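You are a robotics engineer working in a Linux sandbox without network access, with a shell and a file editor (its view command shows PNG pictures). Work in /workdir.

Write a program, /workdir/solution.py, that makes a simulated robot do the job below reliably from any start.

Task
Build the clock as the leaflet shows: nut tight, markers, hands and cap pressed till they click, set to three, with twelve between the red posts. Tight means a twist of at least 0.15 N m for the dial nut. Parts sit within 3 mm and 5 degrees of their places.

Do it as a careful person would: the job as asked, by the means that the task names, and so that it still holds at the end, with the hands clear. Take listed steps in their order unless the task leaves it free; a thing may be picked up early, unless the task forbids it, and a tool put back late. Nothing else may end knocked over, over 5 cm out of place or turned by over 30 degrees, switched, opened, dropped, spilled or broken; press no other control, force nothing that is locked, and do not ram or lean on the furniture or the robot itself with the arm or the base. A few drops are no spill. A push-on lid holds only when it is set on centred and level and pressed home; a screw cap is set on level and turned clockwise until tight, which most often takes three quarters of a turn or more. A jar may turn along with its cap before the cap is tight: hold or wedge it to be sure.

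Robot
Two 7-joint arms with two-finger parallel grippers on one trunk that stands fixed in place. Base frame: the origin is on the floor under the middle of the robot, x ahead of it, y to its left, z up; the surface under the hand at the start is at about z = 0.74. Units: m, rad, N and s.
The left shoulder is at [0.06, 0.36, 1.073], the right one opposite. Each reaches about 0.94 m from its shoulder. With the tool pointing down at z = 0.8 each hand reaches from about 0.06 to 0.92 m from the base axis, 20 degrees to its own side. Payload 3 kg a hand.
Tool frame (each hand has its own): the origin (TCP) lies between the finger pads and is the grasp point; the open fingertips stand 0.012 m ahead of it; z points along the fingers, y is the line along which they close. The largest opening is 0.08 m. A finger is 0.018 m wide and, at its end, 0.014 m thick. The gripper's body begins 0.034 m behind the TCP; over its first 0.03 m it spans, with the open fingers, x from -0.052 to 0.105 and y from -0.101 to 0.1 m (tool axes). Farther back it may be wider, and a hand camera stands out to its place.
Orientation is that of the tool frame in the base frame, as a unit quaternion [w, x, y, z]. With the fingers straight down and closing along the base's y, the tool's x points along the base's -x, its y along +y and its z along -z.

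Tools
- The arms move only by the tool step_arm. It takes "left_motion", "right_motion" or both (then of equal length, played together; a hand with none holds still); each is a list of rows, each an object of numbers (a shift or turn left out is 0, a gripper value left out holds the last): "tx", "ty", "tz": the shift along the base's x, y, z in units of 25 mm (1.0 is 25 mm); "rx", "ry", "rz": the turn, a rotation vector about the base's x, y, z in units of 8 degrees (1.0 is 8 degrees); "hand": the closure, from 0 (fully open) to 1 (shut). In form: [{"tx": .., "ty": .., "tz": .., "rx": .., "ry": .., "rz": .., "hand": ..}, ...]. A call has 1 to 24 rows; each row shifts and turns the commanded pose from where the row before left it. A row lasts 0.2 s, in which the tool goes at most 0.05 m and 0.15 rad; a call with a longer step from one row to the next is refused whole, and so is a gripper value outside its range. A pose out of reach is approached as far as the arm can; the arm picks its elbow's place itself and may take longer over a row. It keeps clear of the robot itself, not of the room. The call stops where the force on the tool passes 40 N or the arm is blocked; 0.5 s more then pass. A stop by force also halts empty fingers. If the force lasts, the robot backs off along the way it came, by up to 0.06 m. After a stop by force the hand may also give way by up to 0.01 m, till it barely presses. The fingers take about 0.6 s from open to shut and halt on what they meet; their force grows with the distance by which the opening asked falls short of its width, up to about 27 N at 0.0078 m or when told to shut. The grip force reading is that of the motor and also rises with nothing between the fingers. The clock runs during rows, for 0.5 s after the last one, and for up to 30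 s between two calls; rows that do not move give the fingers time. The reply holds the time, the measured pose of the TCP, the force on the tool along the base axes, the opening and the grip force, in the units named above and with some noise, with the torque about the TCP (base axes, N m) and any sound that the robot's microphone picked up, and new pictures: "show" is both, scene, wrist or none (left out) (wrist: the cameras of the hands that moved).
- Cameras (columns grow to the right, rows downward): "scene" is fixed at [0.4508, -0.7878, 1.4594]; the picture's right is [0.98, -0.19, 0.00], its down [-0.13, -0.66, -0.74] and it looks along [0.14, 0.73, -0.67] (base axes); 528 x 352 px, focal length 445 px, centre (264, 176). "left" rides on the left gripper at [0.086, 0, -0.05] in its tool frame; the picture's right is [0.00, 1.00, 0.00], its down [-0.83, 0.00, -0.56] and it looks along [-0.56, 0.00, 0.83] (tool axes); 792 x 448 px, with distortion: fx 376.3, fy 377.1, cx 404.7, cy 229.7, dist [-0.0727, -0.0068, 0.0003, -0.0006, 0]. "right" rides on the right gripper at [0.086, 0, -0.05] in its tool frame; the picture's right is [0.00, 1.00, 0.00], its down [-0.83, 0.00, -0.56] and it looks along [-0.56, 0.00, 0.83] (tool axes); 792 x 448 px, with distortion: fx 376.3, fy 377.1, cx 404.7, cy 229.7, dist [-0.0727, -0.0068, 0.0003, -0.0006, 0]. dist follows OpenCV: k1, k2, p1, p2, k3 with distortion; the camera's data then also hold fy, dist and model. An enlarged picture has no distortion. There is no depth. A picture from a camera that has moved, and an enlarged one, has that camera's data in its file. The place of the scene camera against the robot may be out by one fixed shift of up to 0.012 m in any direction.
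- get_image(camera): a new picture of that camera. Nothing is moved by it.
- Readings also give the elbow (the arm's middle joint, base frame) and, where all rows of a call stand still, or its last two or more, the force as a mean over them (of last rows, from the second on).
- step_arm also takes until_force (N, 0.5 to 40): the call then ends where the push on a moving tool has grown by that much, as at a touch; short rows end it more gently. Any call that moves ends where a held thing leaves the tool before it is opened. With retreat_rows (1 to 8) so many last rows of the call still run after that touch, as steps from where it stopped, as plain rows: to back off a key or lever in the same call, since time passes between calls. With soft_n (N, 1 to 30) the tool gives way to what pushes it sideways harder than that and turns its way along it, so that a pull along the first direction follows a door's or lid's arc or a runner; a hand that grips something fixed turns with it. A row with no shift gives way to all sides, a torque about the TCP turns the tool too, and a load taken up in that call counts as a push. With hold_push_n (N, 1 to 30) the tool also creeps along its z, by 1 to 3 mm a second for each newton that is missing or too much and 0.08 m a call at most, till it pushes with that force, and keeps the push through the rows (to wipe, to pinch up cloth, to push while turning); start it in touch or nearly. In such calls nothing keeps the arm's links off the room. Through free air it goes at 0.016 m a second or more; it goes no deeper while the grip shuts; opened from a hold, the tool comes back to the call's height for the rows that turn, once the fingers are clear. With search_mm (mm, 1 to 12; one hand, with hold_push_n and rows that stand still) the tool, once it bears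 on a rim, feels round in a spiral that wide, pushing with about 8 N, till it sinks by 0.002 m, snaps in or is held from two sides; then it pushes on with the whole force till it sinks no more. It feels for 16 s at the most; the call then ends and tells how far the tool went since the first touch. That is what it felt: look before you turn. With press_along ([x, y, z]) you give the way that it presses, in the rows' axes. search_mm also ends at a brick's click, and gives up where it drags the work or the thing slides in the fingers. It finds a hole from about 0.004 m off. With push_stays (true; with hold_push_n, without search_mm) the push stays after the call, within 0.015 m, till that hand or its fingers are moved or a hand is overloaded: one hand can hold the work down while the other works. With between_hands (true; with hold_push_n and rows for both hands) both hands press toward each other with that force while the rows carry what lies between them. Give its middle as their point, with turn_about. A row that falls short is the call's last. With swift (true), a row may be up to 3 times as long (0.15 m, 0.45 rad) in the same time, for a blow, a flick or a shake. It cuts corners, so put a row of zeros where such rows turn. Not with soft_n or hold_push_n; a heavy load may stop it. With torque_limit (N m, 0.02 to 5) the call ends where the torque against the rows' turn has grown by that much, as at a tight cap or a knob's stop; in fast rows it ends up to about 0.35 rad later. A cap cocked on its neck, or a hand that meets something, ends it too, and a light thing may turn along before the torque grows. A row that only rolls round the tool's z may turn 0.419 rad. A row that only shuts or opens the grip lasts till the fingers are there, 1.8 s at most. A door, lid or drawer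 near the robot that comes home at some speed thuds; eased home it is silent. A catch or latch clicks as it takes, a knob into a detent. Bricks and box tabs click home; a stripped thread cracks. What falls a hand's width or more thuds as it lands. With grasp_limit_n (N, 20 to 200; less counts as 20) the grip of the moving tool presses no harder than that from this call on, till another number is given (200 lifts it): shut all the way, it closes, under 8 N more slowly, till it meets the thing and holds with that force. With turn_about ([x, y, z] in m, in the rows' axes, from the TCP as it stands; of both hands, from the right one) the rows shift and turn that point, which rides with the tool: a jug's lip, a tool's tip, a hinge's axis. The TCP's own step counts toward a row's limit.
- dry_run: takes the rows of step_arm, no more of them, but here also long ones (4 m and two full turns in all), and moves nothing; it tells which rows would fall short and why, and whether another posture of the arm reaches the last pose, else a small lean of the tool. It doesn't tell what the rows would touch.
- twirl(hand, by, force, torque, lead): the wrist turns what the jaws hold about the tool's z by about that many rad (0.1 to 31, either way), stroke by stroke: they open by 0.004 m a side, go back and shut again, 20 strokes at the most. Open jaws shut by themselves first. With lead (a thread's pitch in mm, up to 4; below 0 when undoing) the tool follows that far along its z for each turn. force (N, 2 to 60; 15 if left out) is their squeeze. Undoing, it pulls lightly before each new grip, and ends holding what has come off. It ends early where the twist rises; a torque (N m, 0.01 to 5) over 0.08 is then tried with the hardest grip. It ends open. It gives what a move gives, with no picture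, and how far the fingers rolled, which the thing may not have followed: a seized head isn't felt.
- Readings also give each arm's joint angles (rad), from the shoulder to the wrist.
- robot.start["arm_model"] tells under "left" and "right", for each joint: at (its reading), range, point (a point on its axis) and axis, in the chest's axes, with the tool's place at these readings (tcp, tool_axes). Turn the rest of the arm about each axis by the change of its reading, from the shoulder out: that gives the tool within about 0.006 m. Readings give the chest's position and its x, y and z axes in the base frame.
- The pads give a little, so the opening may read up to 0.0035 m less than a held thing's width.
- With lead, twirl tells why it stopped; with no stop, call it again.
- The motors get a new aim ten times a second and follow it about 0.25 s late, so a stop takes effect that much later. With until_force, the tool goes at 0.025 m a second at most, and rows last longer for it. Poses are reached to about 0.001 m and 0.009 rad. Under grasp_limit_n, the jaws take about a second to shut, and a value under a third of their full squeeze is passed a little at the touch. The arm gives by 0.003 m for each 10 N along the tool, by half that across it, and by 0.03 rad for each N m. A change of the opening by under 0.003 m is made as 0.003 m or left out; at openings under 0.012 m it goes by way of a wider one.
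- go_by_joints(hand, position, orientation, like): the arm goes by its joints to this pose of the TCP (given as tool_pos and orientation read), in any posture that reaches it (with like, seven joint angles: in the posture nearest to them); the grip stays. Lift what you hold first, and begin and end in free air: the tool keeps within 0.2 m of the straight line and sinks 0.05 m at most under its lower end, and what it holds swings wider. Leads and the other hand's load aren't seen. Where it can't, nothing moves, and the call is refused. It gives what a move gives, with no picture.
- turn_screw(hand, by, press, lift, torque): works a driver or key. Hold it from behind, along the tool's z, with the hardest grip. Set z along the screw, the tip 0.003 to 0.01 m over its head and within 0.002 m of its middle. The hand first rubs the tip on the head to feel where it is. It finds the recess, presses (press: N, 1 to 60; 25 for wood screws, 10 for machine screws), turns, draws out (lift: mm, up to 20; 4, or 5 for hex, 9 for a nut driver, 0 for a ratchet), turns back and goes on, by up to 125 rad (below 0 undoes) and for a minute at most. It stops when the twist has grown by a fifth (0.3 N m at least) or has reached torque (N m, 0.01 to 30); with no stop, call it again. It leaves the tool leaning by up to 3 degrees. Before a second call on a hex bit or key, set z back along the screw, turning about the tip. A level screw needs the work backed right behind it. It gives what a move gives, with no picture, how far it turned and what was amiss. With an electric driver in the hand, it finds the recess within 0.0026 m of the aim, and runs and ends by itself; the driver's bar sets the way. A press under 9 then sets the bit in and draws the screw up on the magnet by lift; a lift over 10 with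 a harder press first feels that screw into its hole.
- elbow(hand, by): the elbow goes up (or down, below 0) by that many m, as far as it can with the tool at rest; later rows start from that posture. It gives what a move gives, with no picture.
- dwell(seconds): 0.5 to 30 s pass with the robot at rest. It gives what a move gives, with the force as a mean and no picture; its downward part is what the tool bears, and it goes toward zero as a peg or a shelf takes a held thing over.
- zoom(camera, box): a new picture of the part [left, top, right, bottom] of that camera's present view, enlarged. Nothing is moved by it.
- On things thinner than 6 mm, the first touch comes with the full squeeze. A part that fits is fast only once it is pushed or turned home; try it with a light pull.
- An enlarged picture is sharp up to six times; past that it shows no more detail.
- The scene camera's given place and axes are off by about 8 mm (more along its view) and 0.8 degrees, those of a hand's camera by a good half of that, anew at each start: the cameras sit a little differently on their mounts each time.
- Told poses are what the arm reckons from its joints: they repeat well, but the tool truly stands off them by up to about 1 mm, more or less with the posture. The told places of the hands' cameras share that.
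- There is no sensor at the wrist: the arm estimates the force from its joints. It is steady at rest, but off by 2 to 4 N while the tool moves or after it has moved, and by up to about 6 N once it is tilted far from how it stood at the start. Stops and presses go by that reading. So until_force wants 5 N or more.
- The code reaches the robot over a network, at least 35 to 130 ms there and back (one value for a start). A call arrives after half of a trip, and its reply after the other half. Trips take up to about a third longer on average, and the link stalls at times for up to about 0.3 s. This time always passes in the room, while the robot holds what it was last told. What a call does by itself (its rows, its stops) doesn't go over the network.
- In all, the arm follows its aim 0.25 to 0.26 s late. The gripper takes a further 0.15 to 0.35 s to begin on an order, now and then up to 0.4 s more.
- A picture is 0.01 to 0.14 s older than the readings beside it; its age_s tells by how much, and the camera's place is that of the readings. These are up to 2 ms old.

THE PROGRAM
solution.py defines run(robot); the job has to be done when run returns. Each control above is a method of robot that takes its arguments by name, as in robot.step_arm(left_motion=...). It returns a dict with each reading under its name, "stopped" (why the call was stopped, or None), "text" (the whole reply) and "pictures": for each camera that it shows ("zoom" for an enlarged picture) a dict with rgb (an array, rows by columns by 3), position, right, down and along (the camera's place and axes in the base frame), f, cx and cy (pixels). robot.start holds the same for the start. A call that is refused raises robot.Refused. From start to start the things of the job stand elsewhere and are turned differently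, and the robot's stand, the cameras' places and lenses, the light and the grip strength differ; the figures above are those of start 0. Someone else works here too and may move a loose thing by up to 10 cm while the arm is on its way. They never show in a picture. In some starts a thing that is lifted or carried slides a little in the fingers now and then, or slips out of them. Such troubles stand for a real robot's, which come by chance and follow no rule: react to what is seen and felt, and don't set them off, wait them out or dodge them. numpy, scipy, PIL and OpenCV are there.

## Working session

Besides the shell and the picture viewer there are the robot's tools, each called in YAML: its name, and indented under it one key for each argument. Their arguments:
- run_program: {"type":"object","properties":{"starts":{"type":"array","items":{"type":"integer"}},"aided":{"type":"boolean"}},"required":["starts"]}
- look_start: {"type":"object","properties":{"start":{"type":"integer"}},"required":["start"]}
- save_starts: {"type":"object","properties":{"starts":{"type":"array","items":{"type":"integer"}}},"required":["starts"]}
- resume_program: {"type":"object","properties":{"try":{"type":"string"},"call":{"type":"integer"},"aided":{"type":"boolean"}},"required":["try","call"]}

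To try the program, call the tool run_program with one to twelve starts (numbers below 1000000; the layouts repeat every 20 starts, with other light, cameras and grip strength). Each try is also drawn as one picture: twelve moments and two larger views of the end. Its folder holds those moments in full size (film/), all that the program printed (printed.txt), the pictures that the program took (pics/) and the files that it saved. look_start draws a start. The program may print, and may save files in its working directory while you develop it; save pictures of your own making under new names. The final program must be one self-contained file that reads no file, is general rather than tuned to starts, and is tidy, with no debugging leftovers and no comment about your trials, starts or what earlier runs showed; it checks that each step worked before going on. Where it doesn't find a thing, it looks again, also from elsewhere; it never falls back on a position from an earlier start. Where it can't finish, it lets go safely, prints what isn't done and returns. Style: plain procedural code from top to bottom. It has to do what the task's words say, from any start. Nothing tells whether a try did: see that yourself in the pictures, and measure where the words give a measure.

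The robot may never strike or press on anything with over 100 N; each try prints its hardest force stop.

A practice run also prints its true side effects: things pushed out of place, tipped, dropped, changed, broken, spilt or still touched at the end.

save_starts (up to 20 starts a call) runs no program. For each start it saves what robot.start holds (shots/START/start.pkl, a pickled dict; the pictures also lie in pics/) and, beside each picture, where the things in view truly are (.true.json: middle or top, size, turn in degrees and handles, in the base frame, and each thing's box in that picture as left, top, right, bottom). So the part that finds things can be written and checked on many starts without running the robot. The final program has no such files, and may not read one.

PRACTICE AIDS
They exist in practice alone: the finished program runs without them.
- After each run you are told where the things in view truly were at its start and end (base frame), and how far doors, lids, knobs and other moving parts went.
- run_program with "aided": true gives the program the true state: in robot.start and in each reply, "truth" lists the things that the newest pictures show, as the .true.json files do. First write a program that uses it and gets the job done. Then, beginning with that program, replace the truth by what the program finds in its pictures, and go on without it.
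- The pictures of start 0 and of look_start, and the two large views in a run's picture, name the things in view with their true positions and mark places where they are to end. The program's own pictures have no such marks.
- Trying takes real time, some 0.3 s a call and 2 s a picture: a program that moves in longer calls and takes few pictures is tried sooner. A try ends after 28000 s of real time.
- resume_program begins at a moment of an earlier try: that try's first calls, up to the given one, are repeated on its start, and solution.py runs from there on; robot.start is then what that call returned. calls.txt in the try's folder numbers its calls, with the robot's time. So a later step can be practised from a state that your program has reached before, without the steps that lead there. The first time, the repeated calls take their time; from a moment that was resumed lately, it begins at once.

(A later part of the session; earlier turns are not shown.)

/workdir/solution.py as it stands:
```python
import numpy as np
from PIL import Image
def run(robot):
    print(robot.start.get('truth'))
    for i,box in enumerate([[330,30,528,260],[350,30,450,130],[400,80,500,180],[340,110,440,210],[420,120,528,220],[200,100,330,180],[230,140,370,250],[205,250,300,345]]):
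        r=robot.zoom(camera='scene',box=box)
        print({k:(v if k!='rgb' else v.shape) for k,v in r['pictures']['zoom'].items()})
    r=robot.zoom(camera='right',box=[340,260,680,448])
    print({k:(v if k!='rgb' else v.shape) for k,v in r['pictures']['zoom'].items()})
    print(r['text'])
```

run_program:
  starts: [0]
  aided: true

```text
start 0: the program ran to its end; ended at 1 s after 9 calls; force stops 0; side effects: none; picture: runs/002_start0/film.png
truly, at the start (base frame, m): clock cradle middle [0.66, -0.115, 0.772], turned -81.0 degrees; clock movement middle [0.485, -0.291, 0.779], turned 26.0 degrees; rubber washer middle [0.664, 0.209, 0.758], turned -87.0 degrees; poured panel middle [0.685, -0.371, 0.792], turned -92.0 degrees; brass washer middle [0.667, 0.155, 0.757], turned -87.0 degrees; dial nut middle [0.67, 0.1, 0.753], turned -87.0 degrees; large marker middle [0.51, 0.201, 0.761], turned -87.0 degrees; small marker middle [0.554, 0.203, 0.761], turned -87.0 degrees; small marker middle [0.556, 0.157, 0.761], turned -87.0 degrees; large marker middle [0.512, 0.155, 0.761], turned -87.0 degrees; small marker middle [0.558, 0.111, 0.761], turned -87.0 degrees; small marker middle [0.561, 0.065, 0.761], turned -87.0 degrees; large marker middle [0.514, 0.109, 0.761], turned -87.0 degrees; small marker middle [0.597, 0.205, 0.761], turned -87.0 degrees; small marker middle [0.6, 0.159, 0.761], turned -87.0 degrees; large marker middle [0.517, 0.063, 0.761], turned -87.0 degrees
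truly, at the end (base frame, m): clock cradle middle [0.66, -0.115, 0.772], turned -81.0 degrees; clock movement middle [0.485, -0.291, 0.779], turned 26.0 degrees; rubber washer middle [0.664, 0.209, 0.758], turned -87.0 degrees; poured panel middle [0.685, -0.371, 0.792], turned -92.0 degrees; brass washer middle [0.667, 0.155, 0.757], turned -87.0 degrees; dial nut middle [0.67, 0.1, 0.753], turned -87.0 degrees; large marker middle [0.51, 0.201, 0.761], turned -87.0 degrees; small marker middle [0.554, 0.203, 0.761], turned -87.0 degrees; small marker middle [0.556, 0.157, 0.761], turned -87.0 degrees; large marker middle [0.512, 0.155, 0.761], turned -87.0 degrees; small marker middle [0.558, 0.111, 0.761], turned -87.0 degrees; small marker middle [0.561, 0.065, 0.761], turned -87.0 degrees; large marker middle [0.514, 0.109, 0.761], turned -87.0 degrees; small marker middle [0.597, 0.205, 0.761], turned -87.0 degrees; small marker middle [0.6, 0.159, 0.761], turned -87.0 degrees; large marker middle [0.517, 0.063, 0.761], turned -87.0 degrees
7, 0.063, 0.761], 'size': [0.016, 0.016, 0.014], 'yaw': -87.0, 'tilt': 0, 'foot_top_z': [0.753, 0.768]}]
{'position': array([ 0.4508, -0.7878,  1.4594]), 'right': array([ 0.9824, -0.1868,  0.    ]), 'down': array([-0.1259, -0.6624, -0.7385]), 'along': array([ 0.1379,  0.7255, -0.6742]), 'f': 681.2, 'cx': 124.0, 'cy': 223.4, 'age_s': 0.025, 'rgb': (352, 528, 3)}
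{'position': array([ 0.4508, -0.7878,  1.4594]), 'right': array([ 0.9824, -0.1868,  0.    ]), 'down': array([-0.1259, -0.6624, -0.7385]), 'along': array([ 0.1379,  0.7255, -0.6742]), 'f': 1566.8, 'cx': -214.7, 'cy': 513.9, 'age_s': 0.052, 'rgb': (352, 528, 3)}
{'position': array([ 0.4508, -0.7878,  1.4594]), 'right': array([ 0.9824, -0.1868,  0.    ]), 'down': array([-0.1259, -0.6624, -0.7385]), 'along': array([ 0.1379,  0.7255, -0.6742]), 'f': 1566.8, 'cx': -390.7, 'cy': 337.9, 'age_s': 0.028, 'rgb': (352, 528, 3)}
{'position': array([ 0.4508, -0.7878,  1.4594]), 'right': array([ 0.9824, -0.1868,  0.    ]), 'down': array([-0.1259, -0.6624, -0.7385]), 'along': array([ 0.1379,  0.7255, -0.6742]), 'f': 1566.8, 'cx': -179.5, 'cy': 232.3, 'age_s': 0.055, 'rgb': (352, 528, 3)}
{'position': array([ 0.4508, -0.7878,  1.4594]), 'right': array([ 0.9824, -0.1868,  0.    ]), 'down': array([-0.1259, -0.6624, -0.7385]), 'along': array([ 0.1379,  0.7255, -0.6742]), 'f': 1566.8, 'cx': -401.3, 'cy': 197.1, 'age_s': 0.038, 'rgb': (352, 528, 3)}
{'position': array([ 0.4508, -0.7878,  1.4594]), 'right': array([ 0.9824, -0.1868,  0.    ]), 'down': array([-0.1259, -0.6624, -0.7385]), 'along': array([ 0.1379,  0.7255, -0.6742]), 'f': 1807.8, 'cx': 259.9, 'cy': 322.2, 'age_s': 0.041, 'rgb': (352, 528, 3)}
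{'position': array([ 0.4508, -0.7878,  1.4594]), 'right': array([ 0.9824, -0.1868,  0.    ]), 'down': array([-0.1259, -0.6624, -0.7385]), 'along': array([ 0.1379,  0.7255, -0.6742]), 'f': 1424.4, 'cx': 148.8, 'cy': 115.2, 'age_s': 0.034, 'rgb': (352, 528, 3)}
{'position': array([ 0.4508, -0.7878,  1.4594]), 'right': array([ 0.9824, -0.1868,  0.    ]), 'down': array([-0.1259, -0.6624, -0.7385]), 'along': array([ 0.1379,  0.7255, -0.6742]), 'f': 1649.3, 'cx': 306.6, 'cy': -274.2, 'age_s': 0.048, 'rgb': (352, 528, 3)}
{'position': array([ 0.5096, -0.2368,  1.1471]), 'right': array([ 0.0022,  1.    , -0.0037]), 'down': array([8.258e-01, 3.000e-04, 5.640e-01]), 'along': array([ 0.564 , -0.0044, -0.8258]), 'f': 811.7, 'cx': 143.4, 'cy': -65.3, 'age_s': 0.037, 'rgb': (447, 792, 3)}
2.16 times; it has an f, cx and cy of its own
```

```bash
cd /workdir; ls -R runs; cat runs/002_start0/calls.txt; head -c 1500 runs/002_start0/printed.txt; python3 -c "
from PIL import Image
import glob
fs=sorted(glob.glob('runs/002_start0/pics/*zoom*.png'))
print(fs)
im=Image.new('RGB',(528*3,352*3))
for i,f in enumerate(fs):
    im.paste(Image.open(f).resize((528,352)),((i%3)*528,(i//3)*352))
im.save('tmp/a.png')
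"
```

```text
runs:
002_start0

runs/002_start0:
calls.txt
film
film.png
pics
printed.txt
solution.py

runs/002_start0/film:
00_0s.png
01_0s.png
02_0s.png
03_0s.png
04_0s.png
05_0s.png
06_1s.png
07_1s.png
08_1s.png
09_1s.png
10_1s.png
11_1s.png

runs/002_start0/pics:
000_left.json
000_left.png
000_right.json
000_right.png
000_scene.json
000_scene.png
001_zoom.json
001_zoom.png
002_zoom.json
002_zoom.png
003_zoom.json
003_zoom.png
004_zoom.json
004_zoom.png
005_zoom.json
005_zoom.png
006_zoom.json
006_zoom.png
007_zoom.json
007_zoom.png
008_zoom.json
008_zoom.png
009_zoom.json
009_zoom.png
1 0.1 s zoom
2 0.1 s zoom
3 0.3 s zoom
4 0.4 s zoom
5 0.4 s zoom
6 0.5 s zoom
7 0.6 s zoom
8 0.7 s zoom
9 0.7 s zoom
[{'name': 'clock cradle', 'centre': [0.66, -0.115, 0.772], 'size': [0.206, 0.206, 0.063], 'yaw': -81.0, 'tilt': 0, 'foot_top_z': [0.74, 0.803]}, {'name': 'clock movement', 'centre': [0.485, -0.291, 0.779], 'size': [0.055, 0.074, 0.06], 'yaw': 26.0, 'tilt': 0, 'foot_top_z': [0.749, 0.809]}, {'name': 'rubber washer', 'centre': [0.664, 0.209, 0.758], 'size': [0.026, 0.026, 0.004], 'yaw': -87.0, 'tilt': 0, 'foot_top_z': [0.756, 0.76]}, {'name': 'poured panel', 'centre': [0.685, -0.371, 0.792], 'size': [0.18, 0.18, 0.006], 'yaw': -92.0, 'tilt': 0, 'foot_top_z': [0.789, 0.795]}, {'name': 'brass washer', 'centre': [0.667, 0.155, 0.757], 'size': [0.022, 0.022, 0.002], 'yaw': -87.0, 'tilt': 0, 'foot_top_z': [0.756, 0.758]}, {'name': 'dial nut', 'centre': [0.67, 0.1, 0.753], 'size': [0.023, 0.022, 0.009], 'yaw': -87.0, 'tilt': 0, 'foot_top_z': [0.749, 0.758]}, {'name': 'large marker', 'centre': [0.51, 0.201, 0.761], 'size': [0.016, 0.016, 0.014], 'yaw': -87.0, 'tilt': 0, 'foot_top_z': [0.753, 0.768]}, {'name': 'small marker', 'centre': [0.554, 0.203, 0.761], 'size': [0.012, 0.012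, 0.014], 'yaw': -87.0, 'tilt': 0, 'foot_top_z': [0.753, 0.768]}, {'name': 'small marker', 'centre': [0.556, 0.157, 0.761], 'size': [0.012, 0.012, 0.014], 'yaw': -87.0, 'tilt': 0, 'foot_top_z': [0.753, 0.768]}, {'name': 'large marker', 'centre': [0.512, 0.155, 0.761], 'size': [0.016, 0.016, 0.014], 'yaw': -87.0, 'tilt': 0, 'foot_top_z': [0.753, 0.768]}, {'name': 'small marker', 'centre': [0.558, 0.111, 0.761], ['runs/002_start0/pics/001_zoom.png', 'runs/002_start0/pics/002_zoom.png', 'runs/002_start0/pics/003_zoom.png', 'runs/002_start0/pics/004_zoom.png', 'runs/002_start0/pics/005_zoom.png', 'runs/002_start0/pics/006_zoom.png', 'runs/002_start0/pics/007_zoom.png', 'runs/002_start0/pics/008_zoom.png', 'runs/002_start0/pics/009_zoom.png']
```

View /workdir/tmp/a.png

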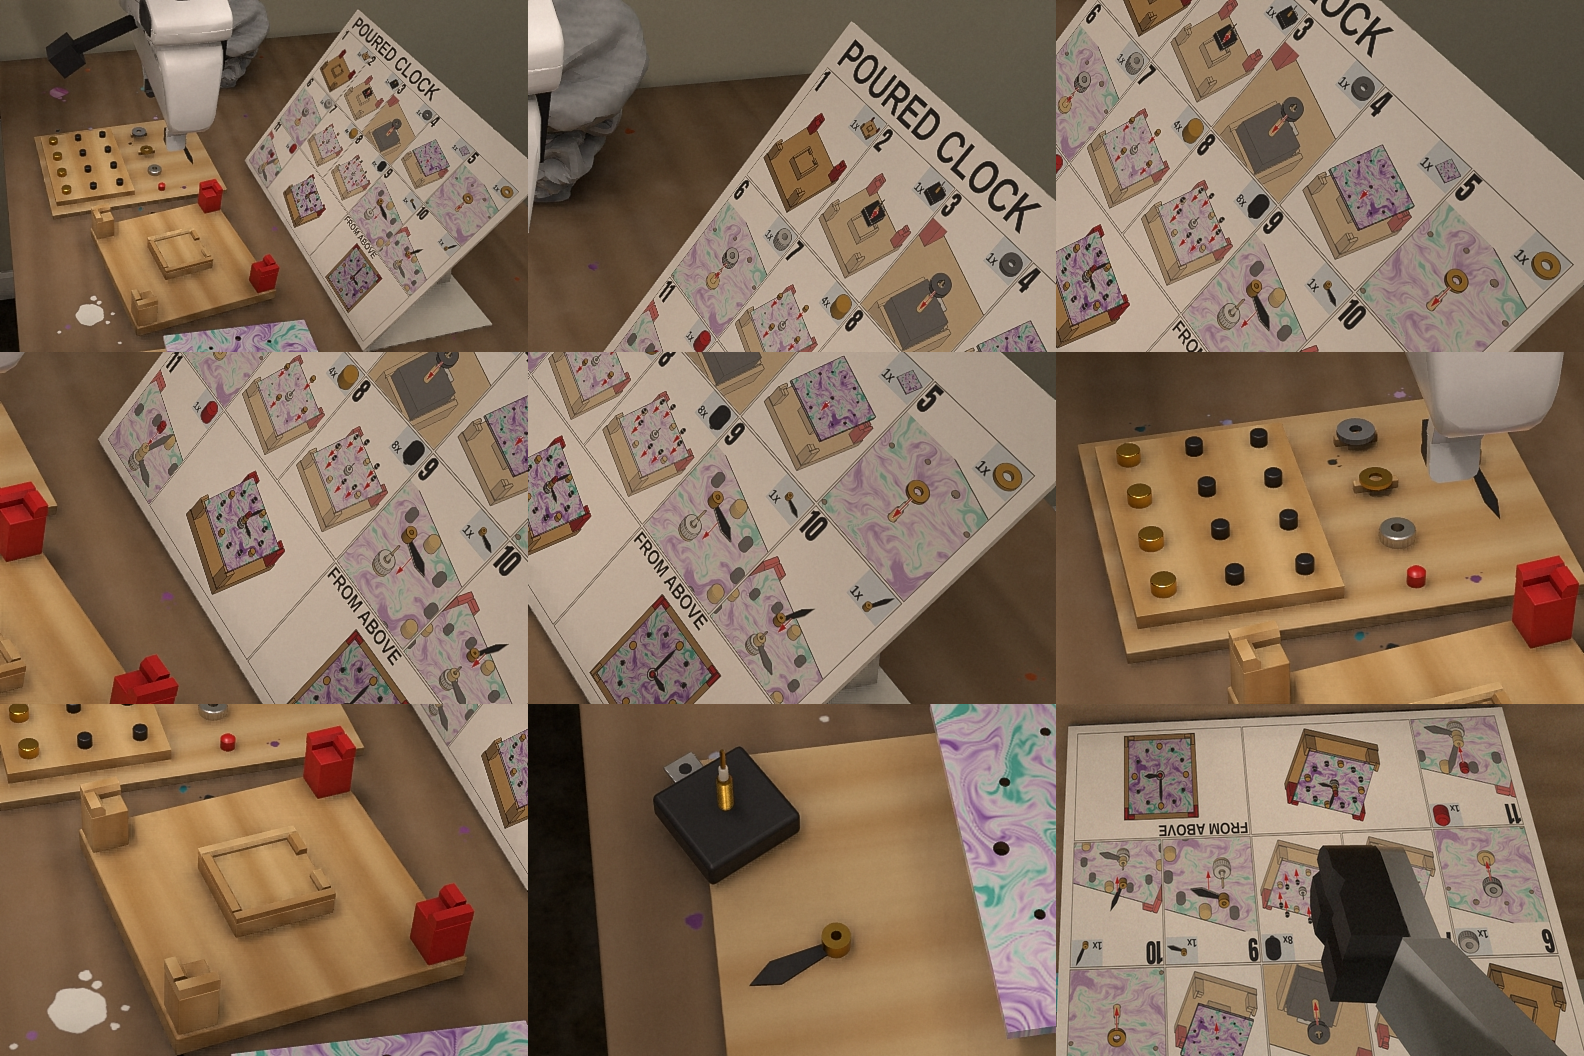

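```bash
cd /workdir; mkdir -p dev; cat > dev/lib0.py <<'EOF'
import numpy as np, cv2, time
from scipy.spatial.transform import Rotation as Rot
from PIL import Image
DOWN=np.array([[-1.,0,0],[0,1,0],[0,0,-1]])
S={}
def keep(r):
    if 'left_tool_pos' in r: S['r']=r
    return r
def pose(h,r=None):
    r=r or S['r']; q=r[h+'_orientation']
    return np.array(r[h+'_tool_pos']),Rot.from_quat([q[1],q[2],q[3],q[0]]).as_matrix()
def ori(yaw=0,pitch=0,roll=0):
    return Rot.from_euler('z',yaw,degrees=True).as_matrix()@Rot.from_euler('y',pitch,degrees=True).as_matrix()@Rot.from_euler('x',roll,degrees=True).as_matrix()@DOWN
def row(d=(0,0,0),w=(0,0,0),hand=None):
    r=dict(tx=d[0]/.025,ty=d[1]/.025,tz=d[2]/.025,rx=np.degrees(w[0])/8,ry=np.degrees(w[1])/8,rz=np.degrees(w[2])/8)
    r={k:float(v) for k,v in r.items()}
    if hand is not None: r['hand']=float(hand)
    return r
def step(h,rows,**k):
    r=keep(S['robot'].step_arm(**{h+'_motion':rows},**k))
    if r['stopped']: print('STOP',r['stopped'])
    return r
def move(h,p,R=None,v=0.04,**k):
    p0,R0=pose(h)
    d=np.array(p)-p0
    w=np.zeros(3) if R is None else Rot.from_matrix(R@R0.T).as_rotvec()
    n=max(1,int(np.ceil(max(np.linalg.norm(d)/v,np.linalg.norm(w)/0.13))))
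    rows=[row(d/n,w/n)]*n
    while rows:
        r=step(h,rows[:24],**k); rows=rows[24:]
    p1,R1=pose(h)
    print('move',h,np.round(p,4),'err mm',np.round((p1-p)*1000,2),'rot',None if R is None else np.round(np.degrees(Rot.from_matrix(R1@R.T).as_rotvec()),2),'t',r['time'],'F',r[h+'_contact_force'],'q',r[h+'_joint angles'])
    return r
CAM_P=np.array([0.086,0,-0.05]); CAM_A=np.array([-0.564,0,0.826])
def aim(h,target,dist,yaw=0,pitch=0):
    R=ori(yaw,pitch)
    p=np.array(target)-R@(CAM_A*dist+CAM_P)
    return move(h,p,R)
def zoomc(h,k,c=(404,229)):
    w,hh=396/k,224/k
    return S['robot'].zoom(camera=h,box=[float(c[0]-w),float(c[1]-hh),float(c[0]+w),float(c[1]+hh)])
EOF
cat dev/lib0.py > solution.py; cat >> solution.py <<'EOF'
def run(robot):
    S['robot']=robot; keep(robot.start)
    move('right',[0.62,-0.1,1.08],ori(0,-15))
    r=robot.get_image(camera='right'); print(r.keys(), r['text'])
    for u in (200,400,600):
      for v in (110,260):
        zoomc('right',2.5,(u,v))
    aim('right',[0.66,-0.115,0.76],0.25,0,34); robot.get_image(camera='right'); zoomc('right',3)
    aim('right',[0.66,-0.115,0.76],0.22,0,0); robot.get_image(camera='right'); zoomc('right',3)
    aim('right',[0.485,-0.291,0.78],0.17,0,34); zoomc('right',2)
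    aim('right',[0.485,-0.291,0.78],0.17,0,-20); zoomc('right',2)
    aim('right',[0.685,-0.371,0.795],0.25,0,34); robot.get_image(camera='right')
    aim('right',[0.685,-0.371,0.795],0.35,0,-40); robot.get_image(camera='right')
    move('right',[0.5,-0.35,1.05],ori())
    aim('left',[0.62,0.13,0.76],0.25,0,34); robot.get_image(camera='left')
    aim('left',[0.67,0.13,0.76],0.18,0,0); robot.get_image(camera='left')
EOF
```

```text
(no output)
```

run_program:
  starts: [0]

```text
start 0: the program ran to its end; ended at 25 s after 27 calls; force stops 0; side effects: none; picture: runs/003_start0/film.png
truly, at the start (base frame, m): clock cradle middle [0.66, -0.115, 0.772], turned -81.0 degrees; clock movement middle [0.485, -0.291, 0.779], turned 26.0 degrees; rubber washer middle [0.664, 0.209, 0.758], turned -87.0 degrees; poured panel middle [0.685, -0.371, 0.792], turned -92.0 degrees; brass washer middle [0.667, 0.155, 0.757], turned -87.0 degrees; dial nut middle [0.67, 0.1, 0.753], turned -87.0 degrees; large marker middle [0.51, 0.201, 0.761], turned -87.0 degrees; small marker middle [0.554, 0.203, 0.761], turned -87.0 degrees; small marker middle [0.556, 0.157, 0.761], turned -87.0 degrees; large marker middle [0.512, 0.155, 0.761], turned -87.0 degrees; small marker middle [0.558, 0.111, 0.761], turned -87.0 degrees; small marker middle [0.561, 0.065, 0.761], turned -87.0 degrees; large marker middle [0.514, 0.109, 0.761], turned -87.0 degrees; small marker middle [0.597, 0.205, 0.761], turned -87.0 degrees; small marker middle [0.6, 0.159, 0.761], turned -87.0 degrees; large marker middle [0.517, 0.063, 0.761], turned -87.0 degrees
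truly, at the end (base frame, m): clock cradle middle [0.66, -0.115, 0.772], turned -81.0 degrees; clock movement middle [0.485, -0.291, 0.779], turned 26.0 degrees; rubber washer middle [0.664, 0.209, 0.758], turned -87.0 degrees; poured panel middle [0.685, -0.371, 0.792], turned -92.0 degrees; brass washer middle [0.667, 0.155, 0.757], turned -87.0 degrees; dial nut middle [0.67, 0.1, 0.753], turned -87.0 degrees; large marker middle [0.51, 0.201, 0.761], turned -87.0 degrees; small marker middle [0.554, 0.203, 0.761], turned -87.0 degrees; small marker middle [0.556, 0.157, 0.761], turned -87.0 degrees; large marker middle [0.512, 0.155, 0.761], turned -87.0 degrees; small marker middle [0.558, 0.111, 0.761], turned -87.0 degrees; small marker middle [0.561, 0.065, 0.761], turned -87.0 degrees; large marker middle [0.514, 0.109, 0.761], turned -87.0 degrees; small marker middle [0.597, 0.205, 0.761], turned -87.0 degrees; small marker middle [0.6, 0.159, 0.761], turned -87.0 degrees; large marker middle [0.517, 0.063, 0.761], turned -87.0 degrees
move right [ 0.62 -0.1   1.08] err mm [ 0.2 -0.4  0.2] rot [-0.2   0.18 -0.26] t 1.4 F [-0.3, -0.3, -0.1] q [0.271, 0.093, 0.194, 1.998, -0.185, 0.831, 0.574]
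dict_keys(['stopped', 'text', 'taken', 'pictures']) taken
move right [ 0.7019 -0.115   0.9205] err mm [-0.92  0.2   3.4 ] rot [ 0.29 -1.37  0.15] t 4.1 F [-0.1, 0.2, -1.0] q [0.25, 1.218, 0.197, 0.478, 0.016, 1.99, 0.37]
move right [ 0.6219 -0.115   0.8917] err mm [-0.12  0.5   0.28] rot [ 0.23  0.11 -0.11] t 6.2 F [-0.2, 0.6, 0.0] q [0.288, 0.428, 0.129, 1.976, -0.072, 0.742, 0.461]
move right [ 0.5274 -0.291   0.8605] err mm [-0.87 -0.1  -0.29] rot [-0.03 -0.17 -0.11] t 8.1 F [0.6, 2.4, -1.5] q [0.045, 0.428, 0.079, 2.03, 0.04, 1.271, 0.105]
move right [ 0.4448 -0.291   0.8616] err mm [ 0.21  0.8  -0.19] rot [-0.25  0.3   0.07] t 12.2 F [1.1, 1.5, -0.4] q [1.92, 0.534, -1.393, 2.752, 1.63, 0.321, -0.955]
move right [ 0.7269 -0.371   0.9555] err mm [ 0.58 -2.3   0.2 ] rot [-0.36 -0.03 -0.01] t 15.1 F [0.3, -0.2, -3.4] q [0.243, 1.237, -0.901, 0.539, 0.712, 2.133, -0.204]
move right [ 0.446  -0.371   0.9066] err mm [-1.27  0.8  -0.05] rot [ 0.1  -0.13  0.4 ] t 18.1 F [1.7, 1.5, -0.6] q [2.018, 0.915, -1.621, 2.899, 2.251, 0.646, -1.497]
move right [ 0.5  -0.35  1.05] err mm [-0.2  0.8  0.5] rot [-0.34  0.11 -0.23] t 20.1 F [0.4, 0.7, -0.3] q [1.861, 0.824, -1.998, 2.393, 0.768, 1.274, -0.572]
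move left [0.6619 0.13   0.9205] err mm [-0.22  0.9   0.6 ] rot [ 0.   -0.28  0.  ] t 23.0 F [-0.6, 1.1, -0.6] q [0.201, 0.864, 0.171, 1.126, 0.061, 1.717, 0.34]
move left [0.6545 0.13   0.8587] err mm [-0.08  0.6   0.92] rot [-0.23  0.34  0.34] t 24.6 F [-0.1, 0.1, 1.2] q [0.264, 0.548, 0.11, 1.874, -0.079, 0.728, 0.422]
```

```bash
cd /workdir; cat > dev/mont.py <<'EOF'
import sys,glob
from PIL import Image, ImageDraw
# usage: mont.py out cols scale files...
out=sys.argv[1]; cols=int(sys.argv[2]); sc=float(sys.argv[3]); fs=sys.argv[4:]
ims=[Image.open(f).convert('RGB') for f in fs]
w=int(max(i.width for i in ims)*sc); h=int(max(i.height for i in ims)*sc)
im=Image.new('RGB',(w*cols,h*((len(ims)+cols-1)//cols)))
for k,(i,f) in enumerate(zip(ims,fs)):
    j=i.resize((int(i.width*sc),int(i.height*sc)),Image.LANCZOS)
    ImageDraw.Draw(j).text((3,3),f.split('/')[-1],fill=(255,255,0))
    im.paste(j,((k%cols)*w,(k//cols)*h))
im.save(out)
EOF
ls runs/003_start0/pics/*.png; P=runs/003_start0/pics; python3 dev/mont.py tmp/a.png 2 1 $(ls $P/*.png | sed -n 4,10p); python3 dev/mont.py tmp/b.png 2 1 $(ls $P/*.png | sed -n '11,$p')
```

```text
runs/003_start0/pics/000_left.png
runs/003_start0/pics/000_right.png
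runs/003_start0/pics/000_scene.png
runs/003_start0/pics/002_right.png
runs/003_start0/pics/003_zoom.png
runs/003_start0/pics/004_zoom.png
runs/003_start0/pics/005_zoom.png
runs/003_start0/pics/006_zoom.png
runs/003_start0/pics/007_zoom.png
runs/003_start0/pics/008_zoom.png
runs/003_start0/pics/010_right.png
runs/003_start0/pics/011_zoom.png
runs/003_start0/pics/014_right.png
runs/003_start0/pics/015_zoom.png
runs/003_start0/pics/017_zoom.png
runs/003_start0/pics/020_zoom.png
runs/003_start0/pics/022_right.png
runs/003_start0/pics/025_right.png
runs/003_start0/pics/028_left.png
runs/003_start0/pics/031_left.png
```

View /workdir/tmp/a.png

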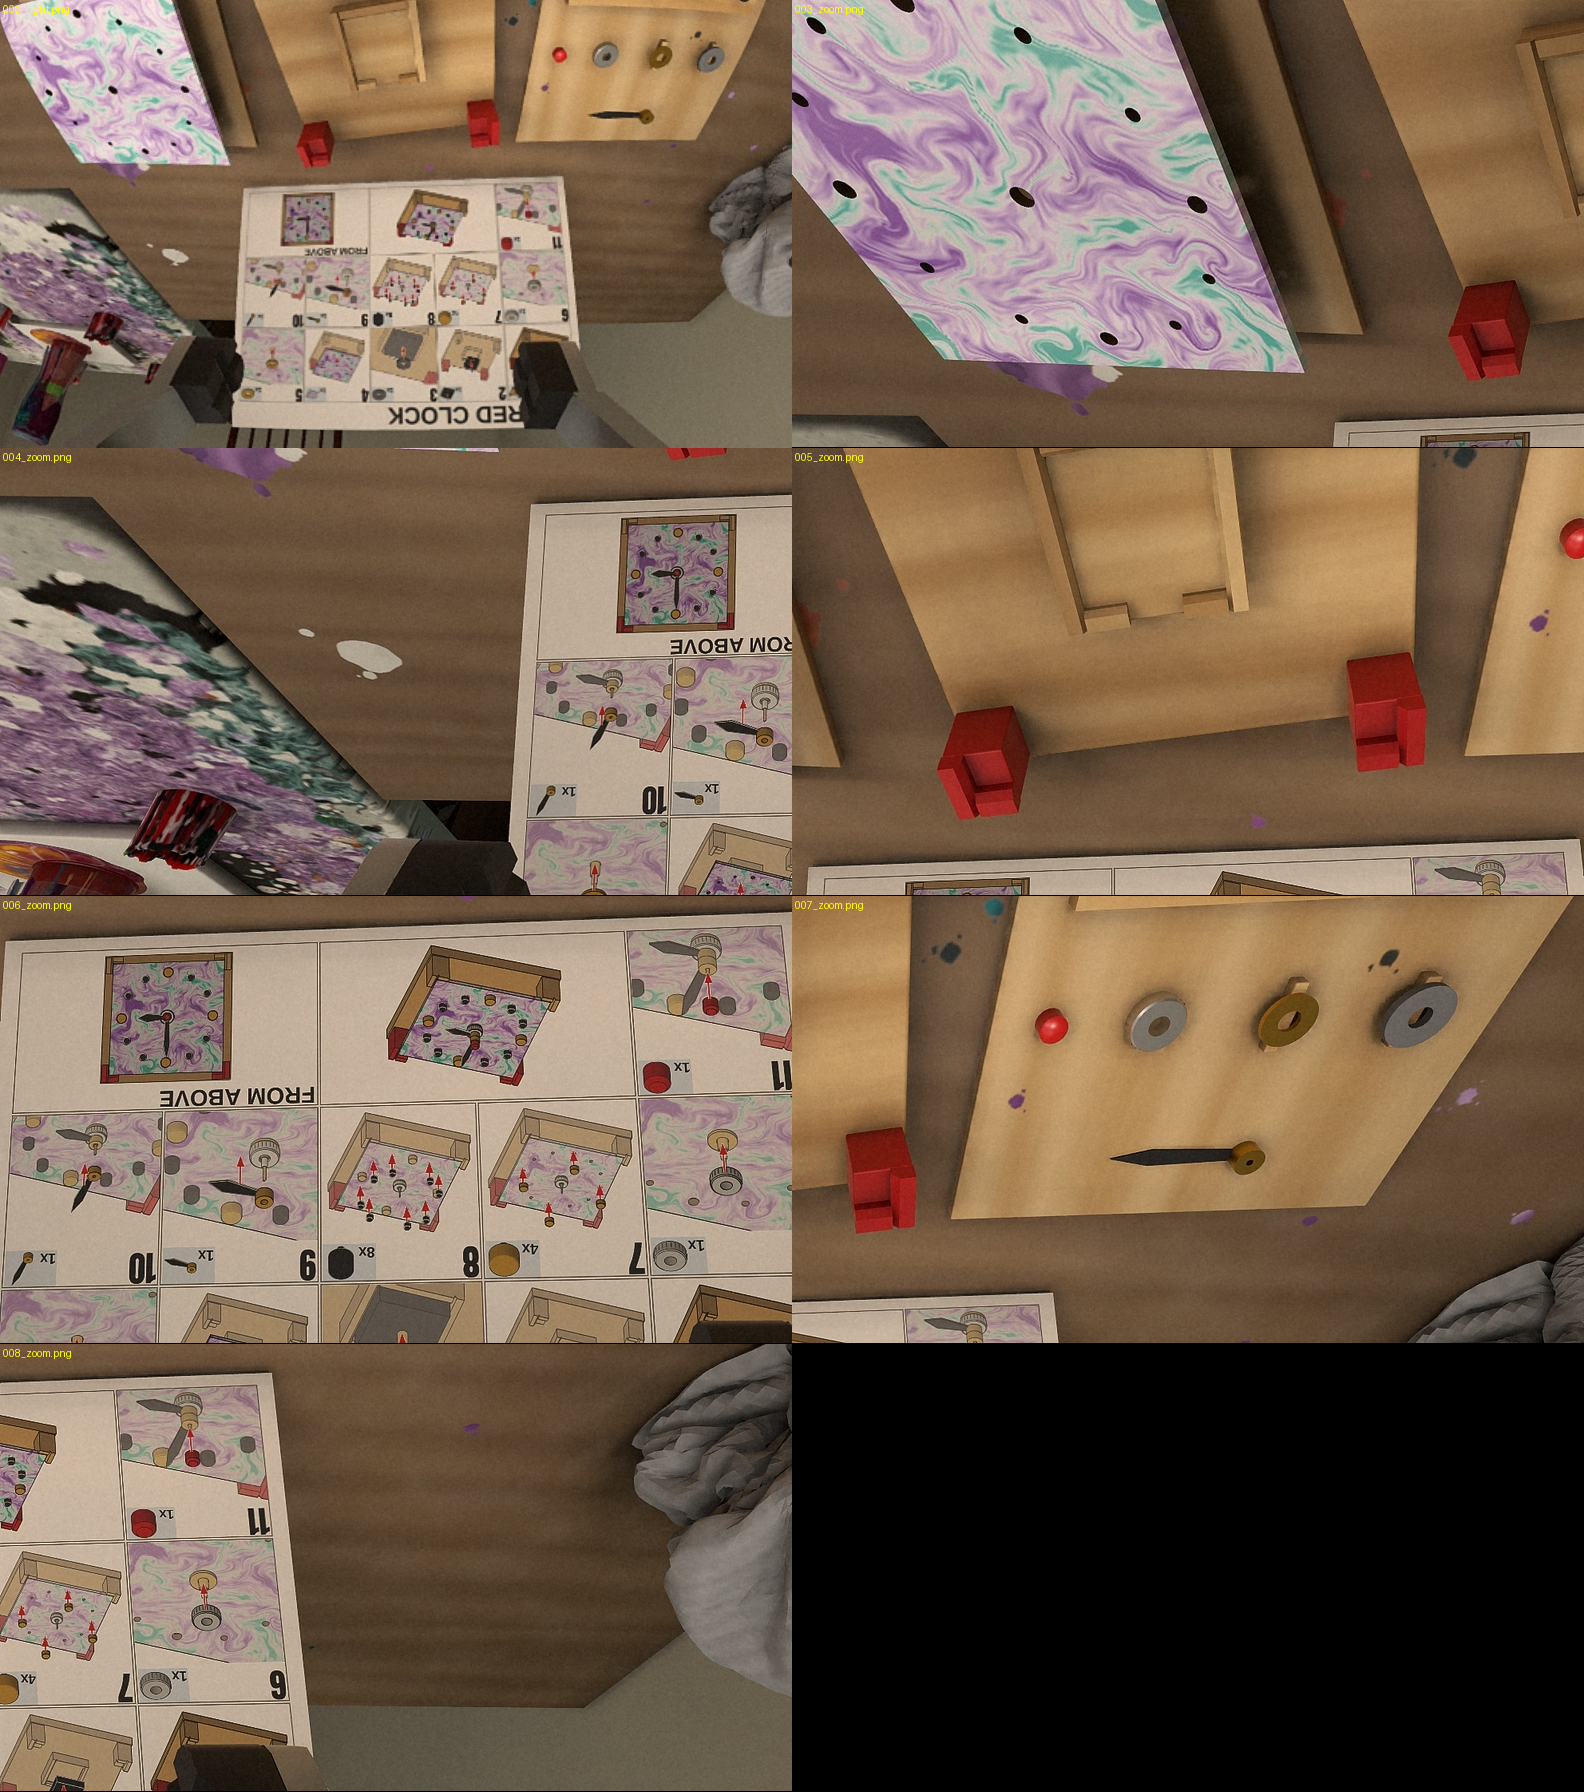

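View /workdir/tmp/b.png

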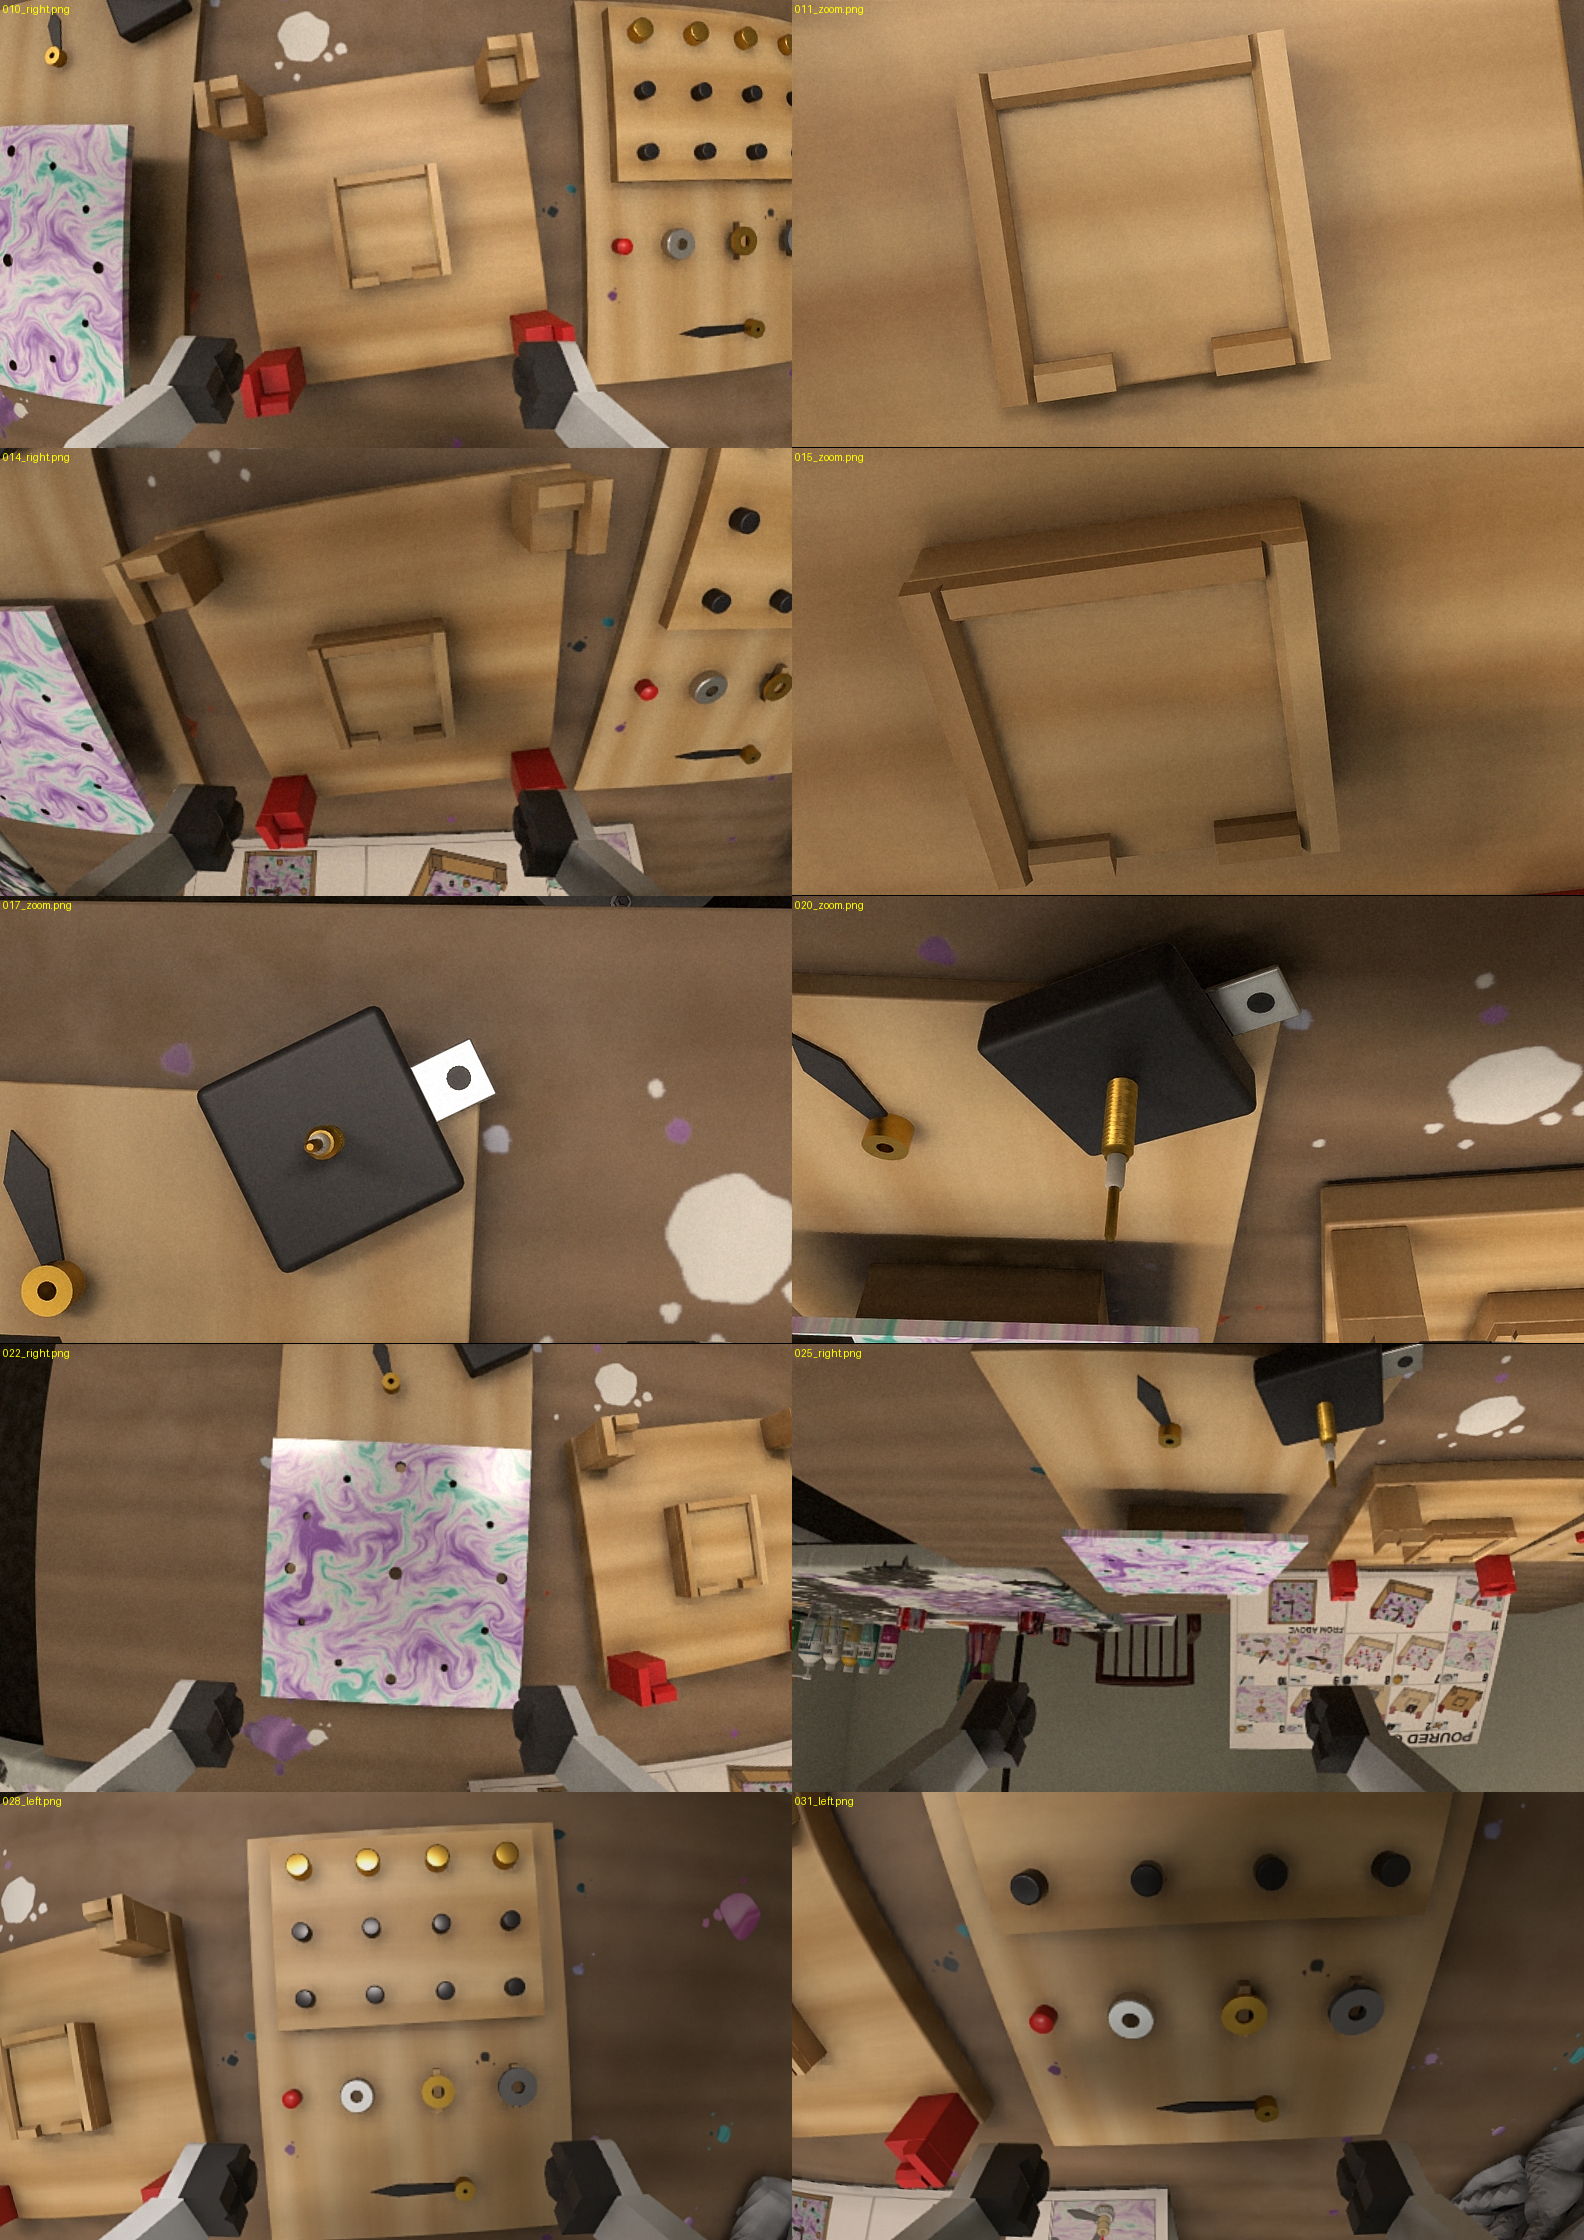

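```bash
cd /workdir
cat dev/lib0.py > solution.py; cat >> solution.py <<'EOF'
import pickle
LOG=[]
def snap(h,tag,target=None,k=1):
    rb=S['robot']
    if target is None: r=zoomc(h,k,(396,224))
    else:
        p,R=pose(h); c=S['cam'][h]
        q=c[1].T@(R.T@(np.array(target)-p)-c[0])
        u=404.7+376*q[0]/q[2]; v=229.7+376*q[1]/q[2]
        u=np.clip(u,396/k,792-396/k); v=np.clip(v,224/k,448-224/k)
        r=zoomc(h,k,(u,v))
    LOG.append((h,tag,r['pictures']['zoom'],{k:v for k,v in S['r'].items() if k not in('pictures','text')}))
def run(robot):
    S['robot']=robot; keep(robot.start); S['cam']={}
    for h in ('left','right'):
        p,R=pose(h); c=robot.start['pictures'][h]
        S['cam'][h]=(R.T@(c['position']-p),R.T@np.array([c['right'],c['down'],c['along']]).T)
    t0=time.time()
    P=[0.685,-0.371,0.795]
    h='right'
    for yaw,pitch,d in ((0,0,.22),(0,25,.2),(-60,20,.2),(-90,0,.22),(45,10,.22),(90,20,.2),(135,30,.2),(180,20,.22)):
        aim(h,P,d,yaw,pitch); keep(robot.dwell(seconds=0.5)); snap(h,'panel')
    print('wall',time.time()-t0)
    aim(h,P,.25,90,10)
    M=[0.485,-0.291,0.78]
    for yaw,pitch,d in ((90,20,.2),(90,-20,.24),(26,25,.2),(0,0,.2)):
        aim(h,M,d,yaw,pitch); keep(robot.dwell(seconds=0.5)); snap(h,'mov',M,2.5); snap(h,'hour',[0.49,-0.38,0.755],3)
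    move(h,[0.55,-0.5,0.88],ori(0,0)); move(h,[0.66,-0.55,0.84],ori(90,-20)); keep(robot.dwell(seconds=0.5)); snap(h,'block')
    move(h,[0.66,-0.5,0.95],ori(90,0))
    C=[0.66,-0.115,0.775]
    for yaw,pitch,d in ((99,30,.25),(99,0,.28),(9,25,.25),(9,-10,.28)):
        aim(h,C,d,yaw,pitch); keep(robot.dwell(seconds=0.5)); snap(h,'cradle'); snap(h,'pocket',C,3)
        snap(h,'post',[0.66+0.103,-0.115-0.075,0.79],5)
    move(h,[0.5,-0.1,0.95],ori(90,0))
    move('left',[0.5,0.15,1.0],ori(-90,-45)); snap('left','hand',[0.5,-0.1,1.0],1.5); snap('left','hand',[0.5,-0.1,0.96],4)
    move(h,[0.5,-0.1,0.95],ori(0,0)); snap('left','hand',[0.5,-0.1,1.0],1.5); snap('left','hand',[0.5,-0.1,0.96],4)
    snap(h,'fingers')
    step(h,[row(hand=0.85)]*5); snap(h,'fingers',pose(h)[0],3)
    move(h,[0.5,-0.35,1.05],ori())
    h='left'
    T=[0.62,0.13,0.76]
    for yaw,pitch,d in ((-90,0,.22),(-90,25,.22),(-45,20,.22),(0,25,.22),(0,-15,.25),(60,10,.22)):
        aim(h,T,d,yaw,pitch); keep(robot.dwell(seconds=0.5)); snap(h,'tray')
        if pitch in (25,-15,0):
            snap(h,'washers',[0.667,0.18,0.757],4); snap(h,'nut',[0.671,0.08,0.757],4); snap(h,'minute',[0.73,0.15,0.757],4); snap(h,'markers',[0.535,0.11,0.76],4)
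    print('wall',time.time()-t0)
    pickle.dump(LOG,open('log.pkl','wb'))
EOF
```

```text
(no output)
```

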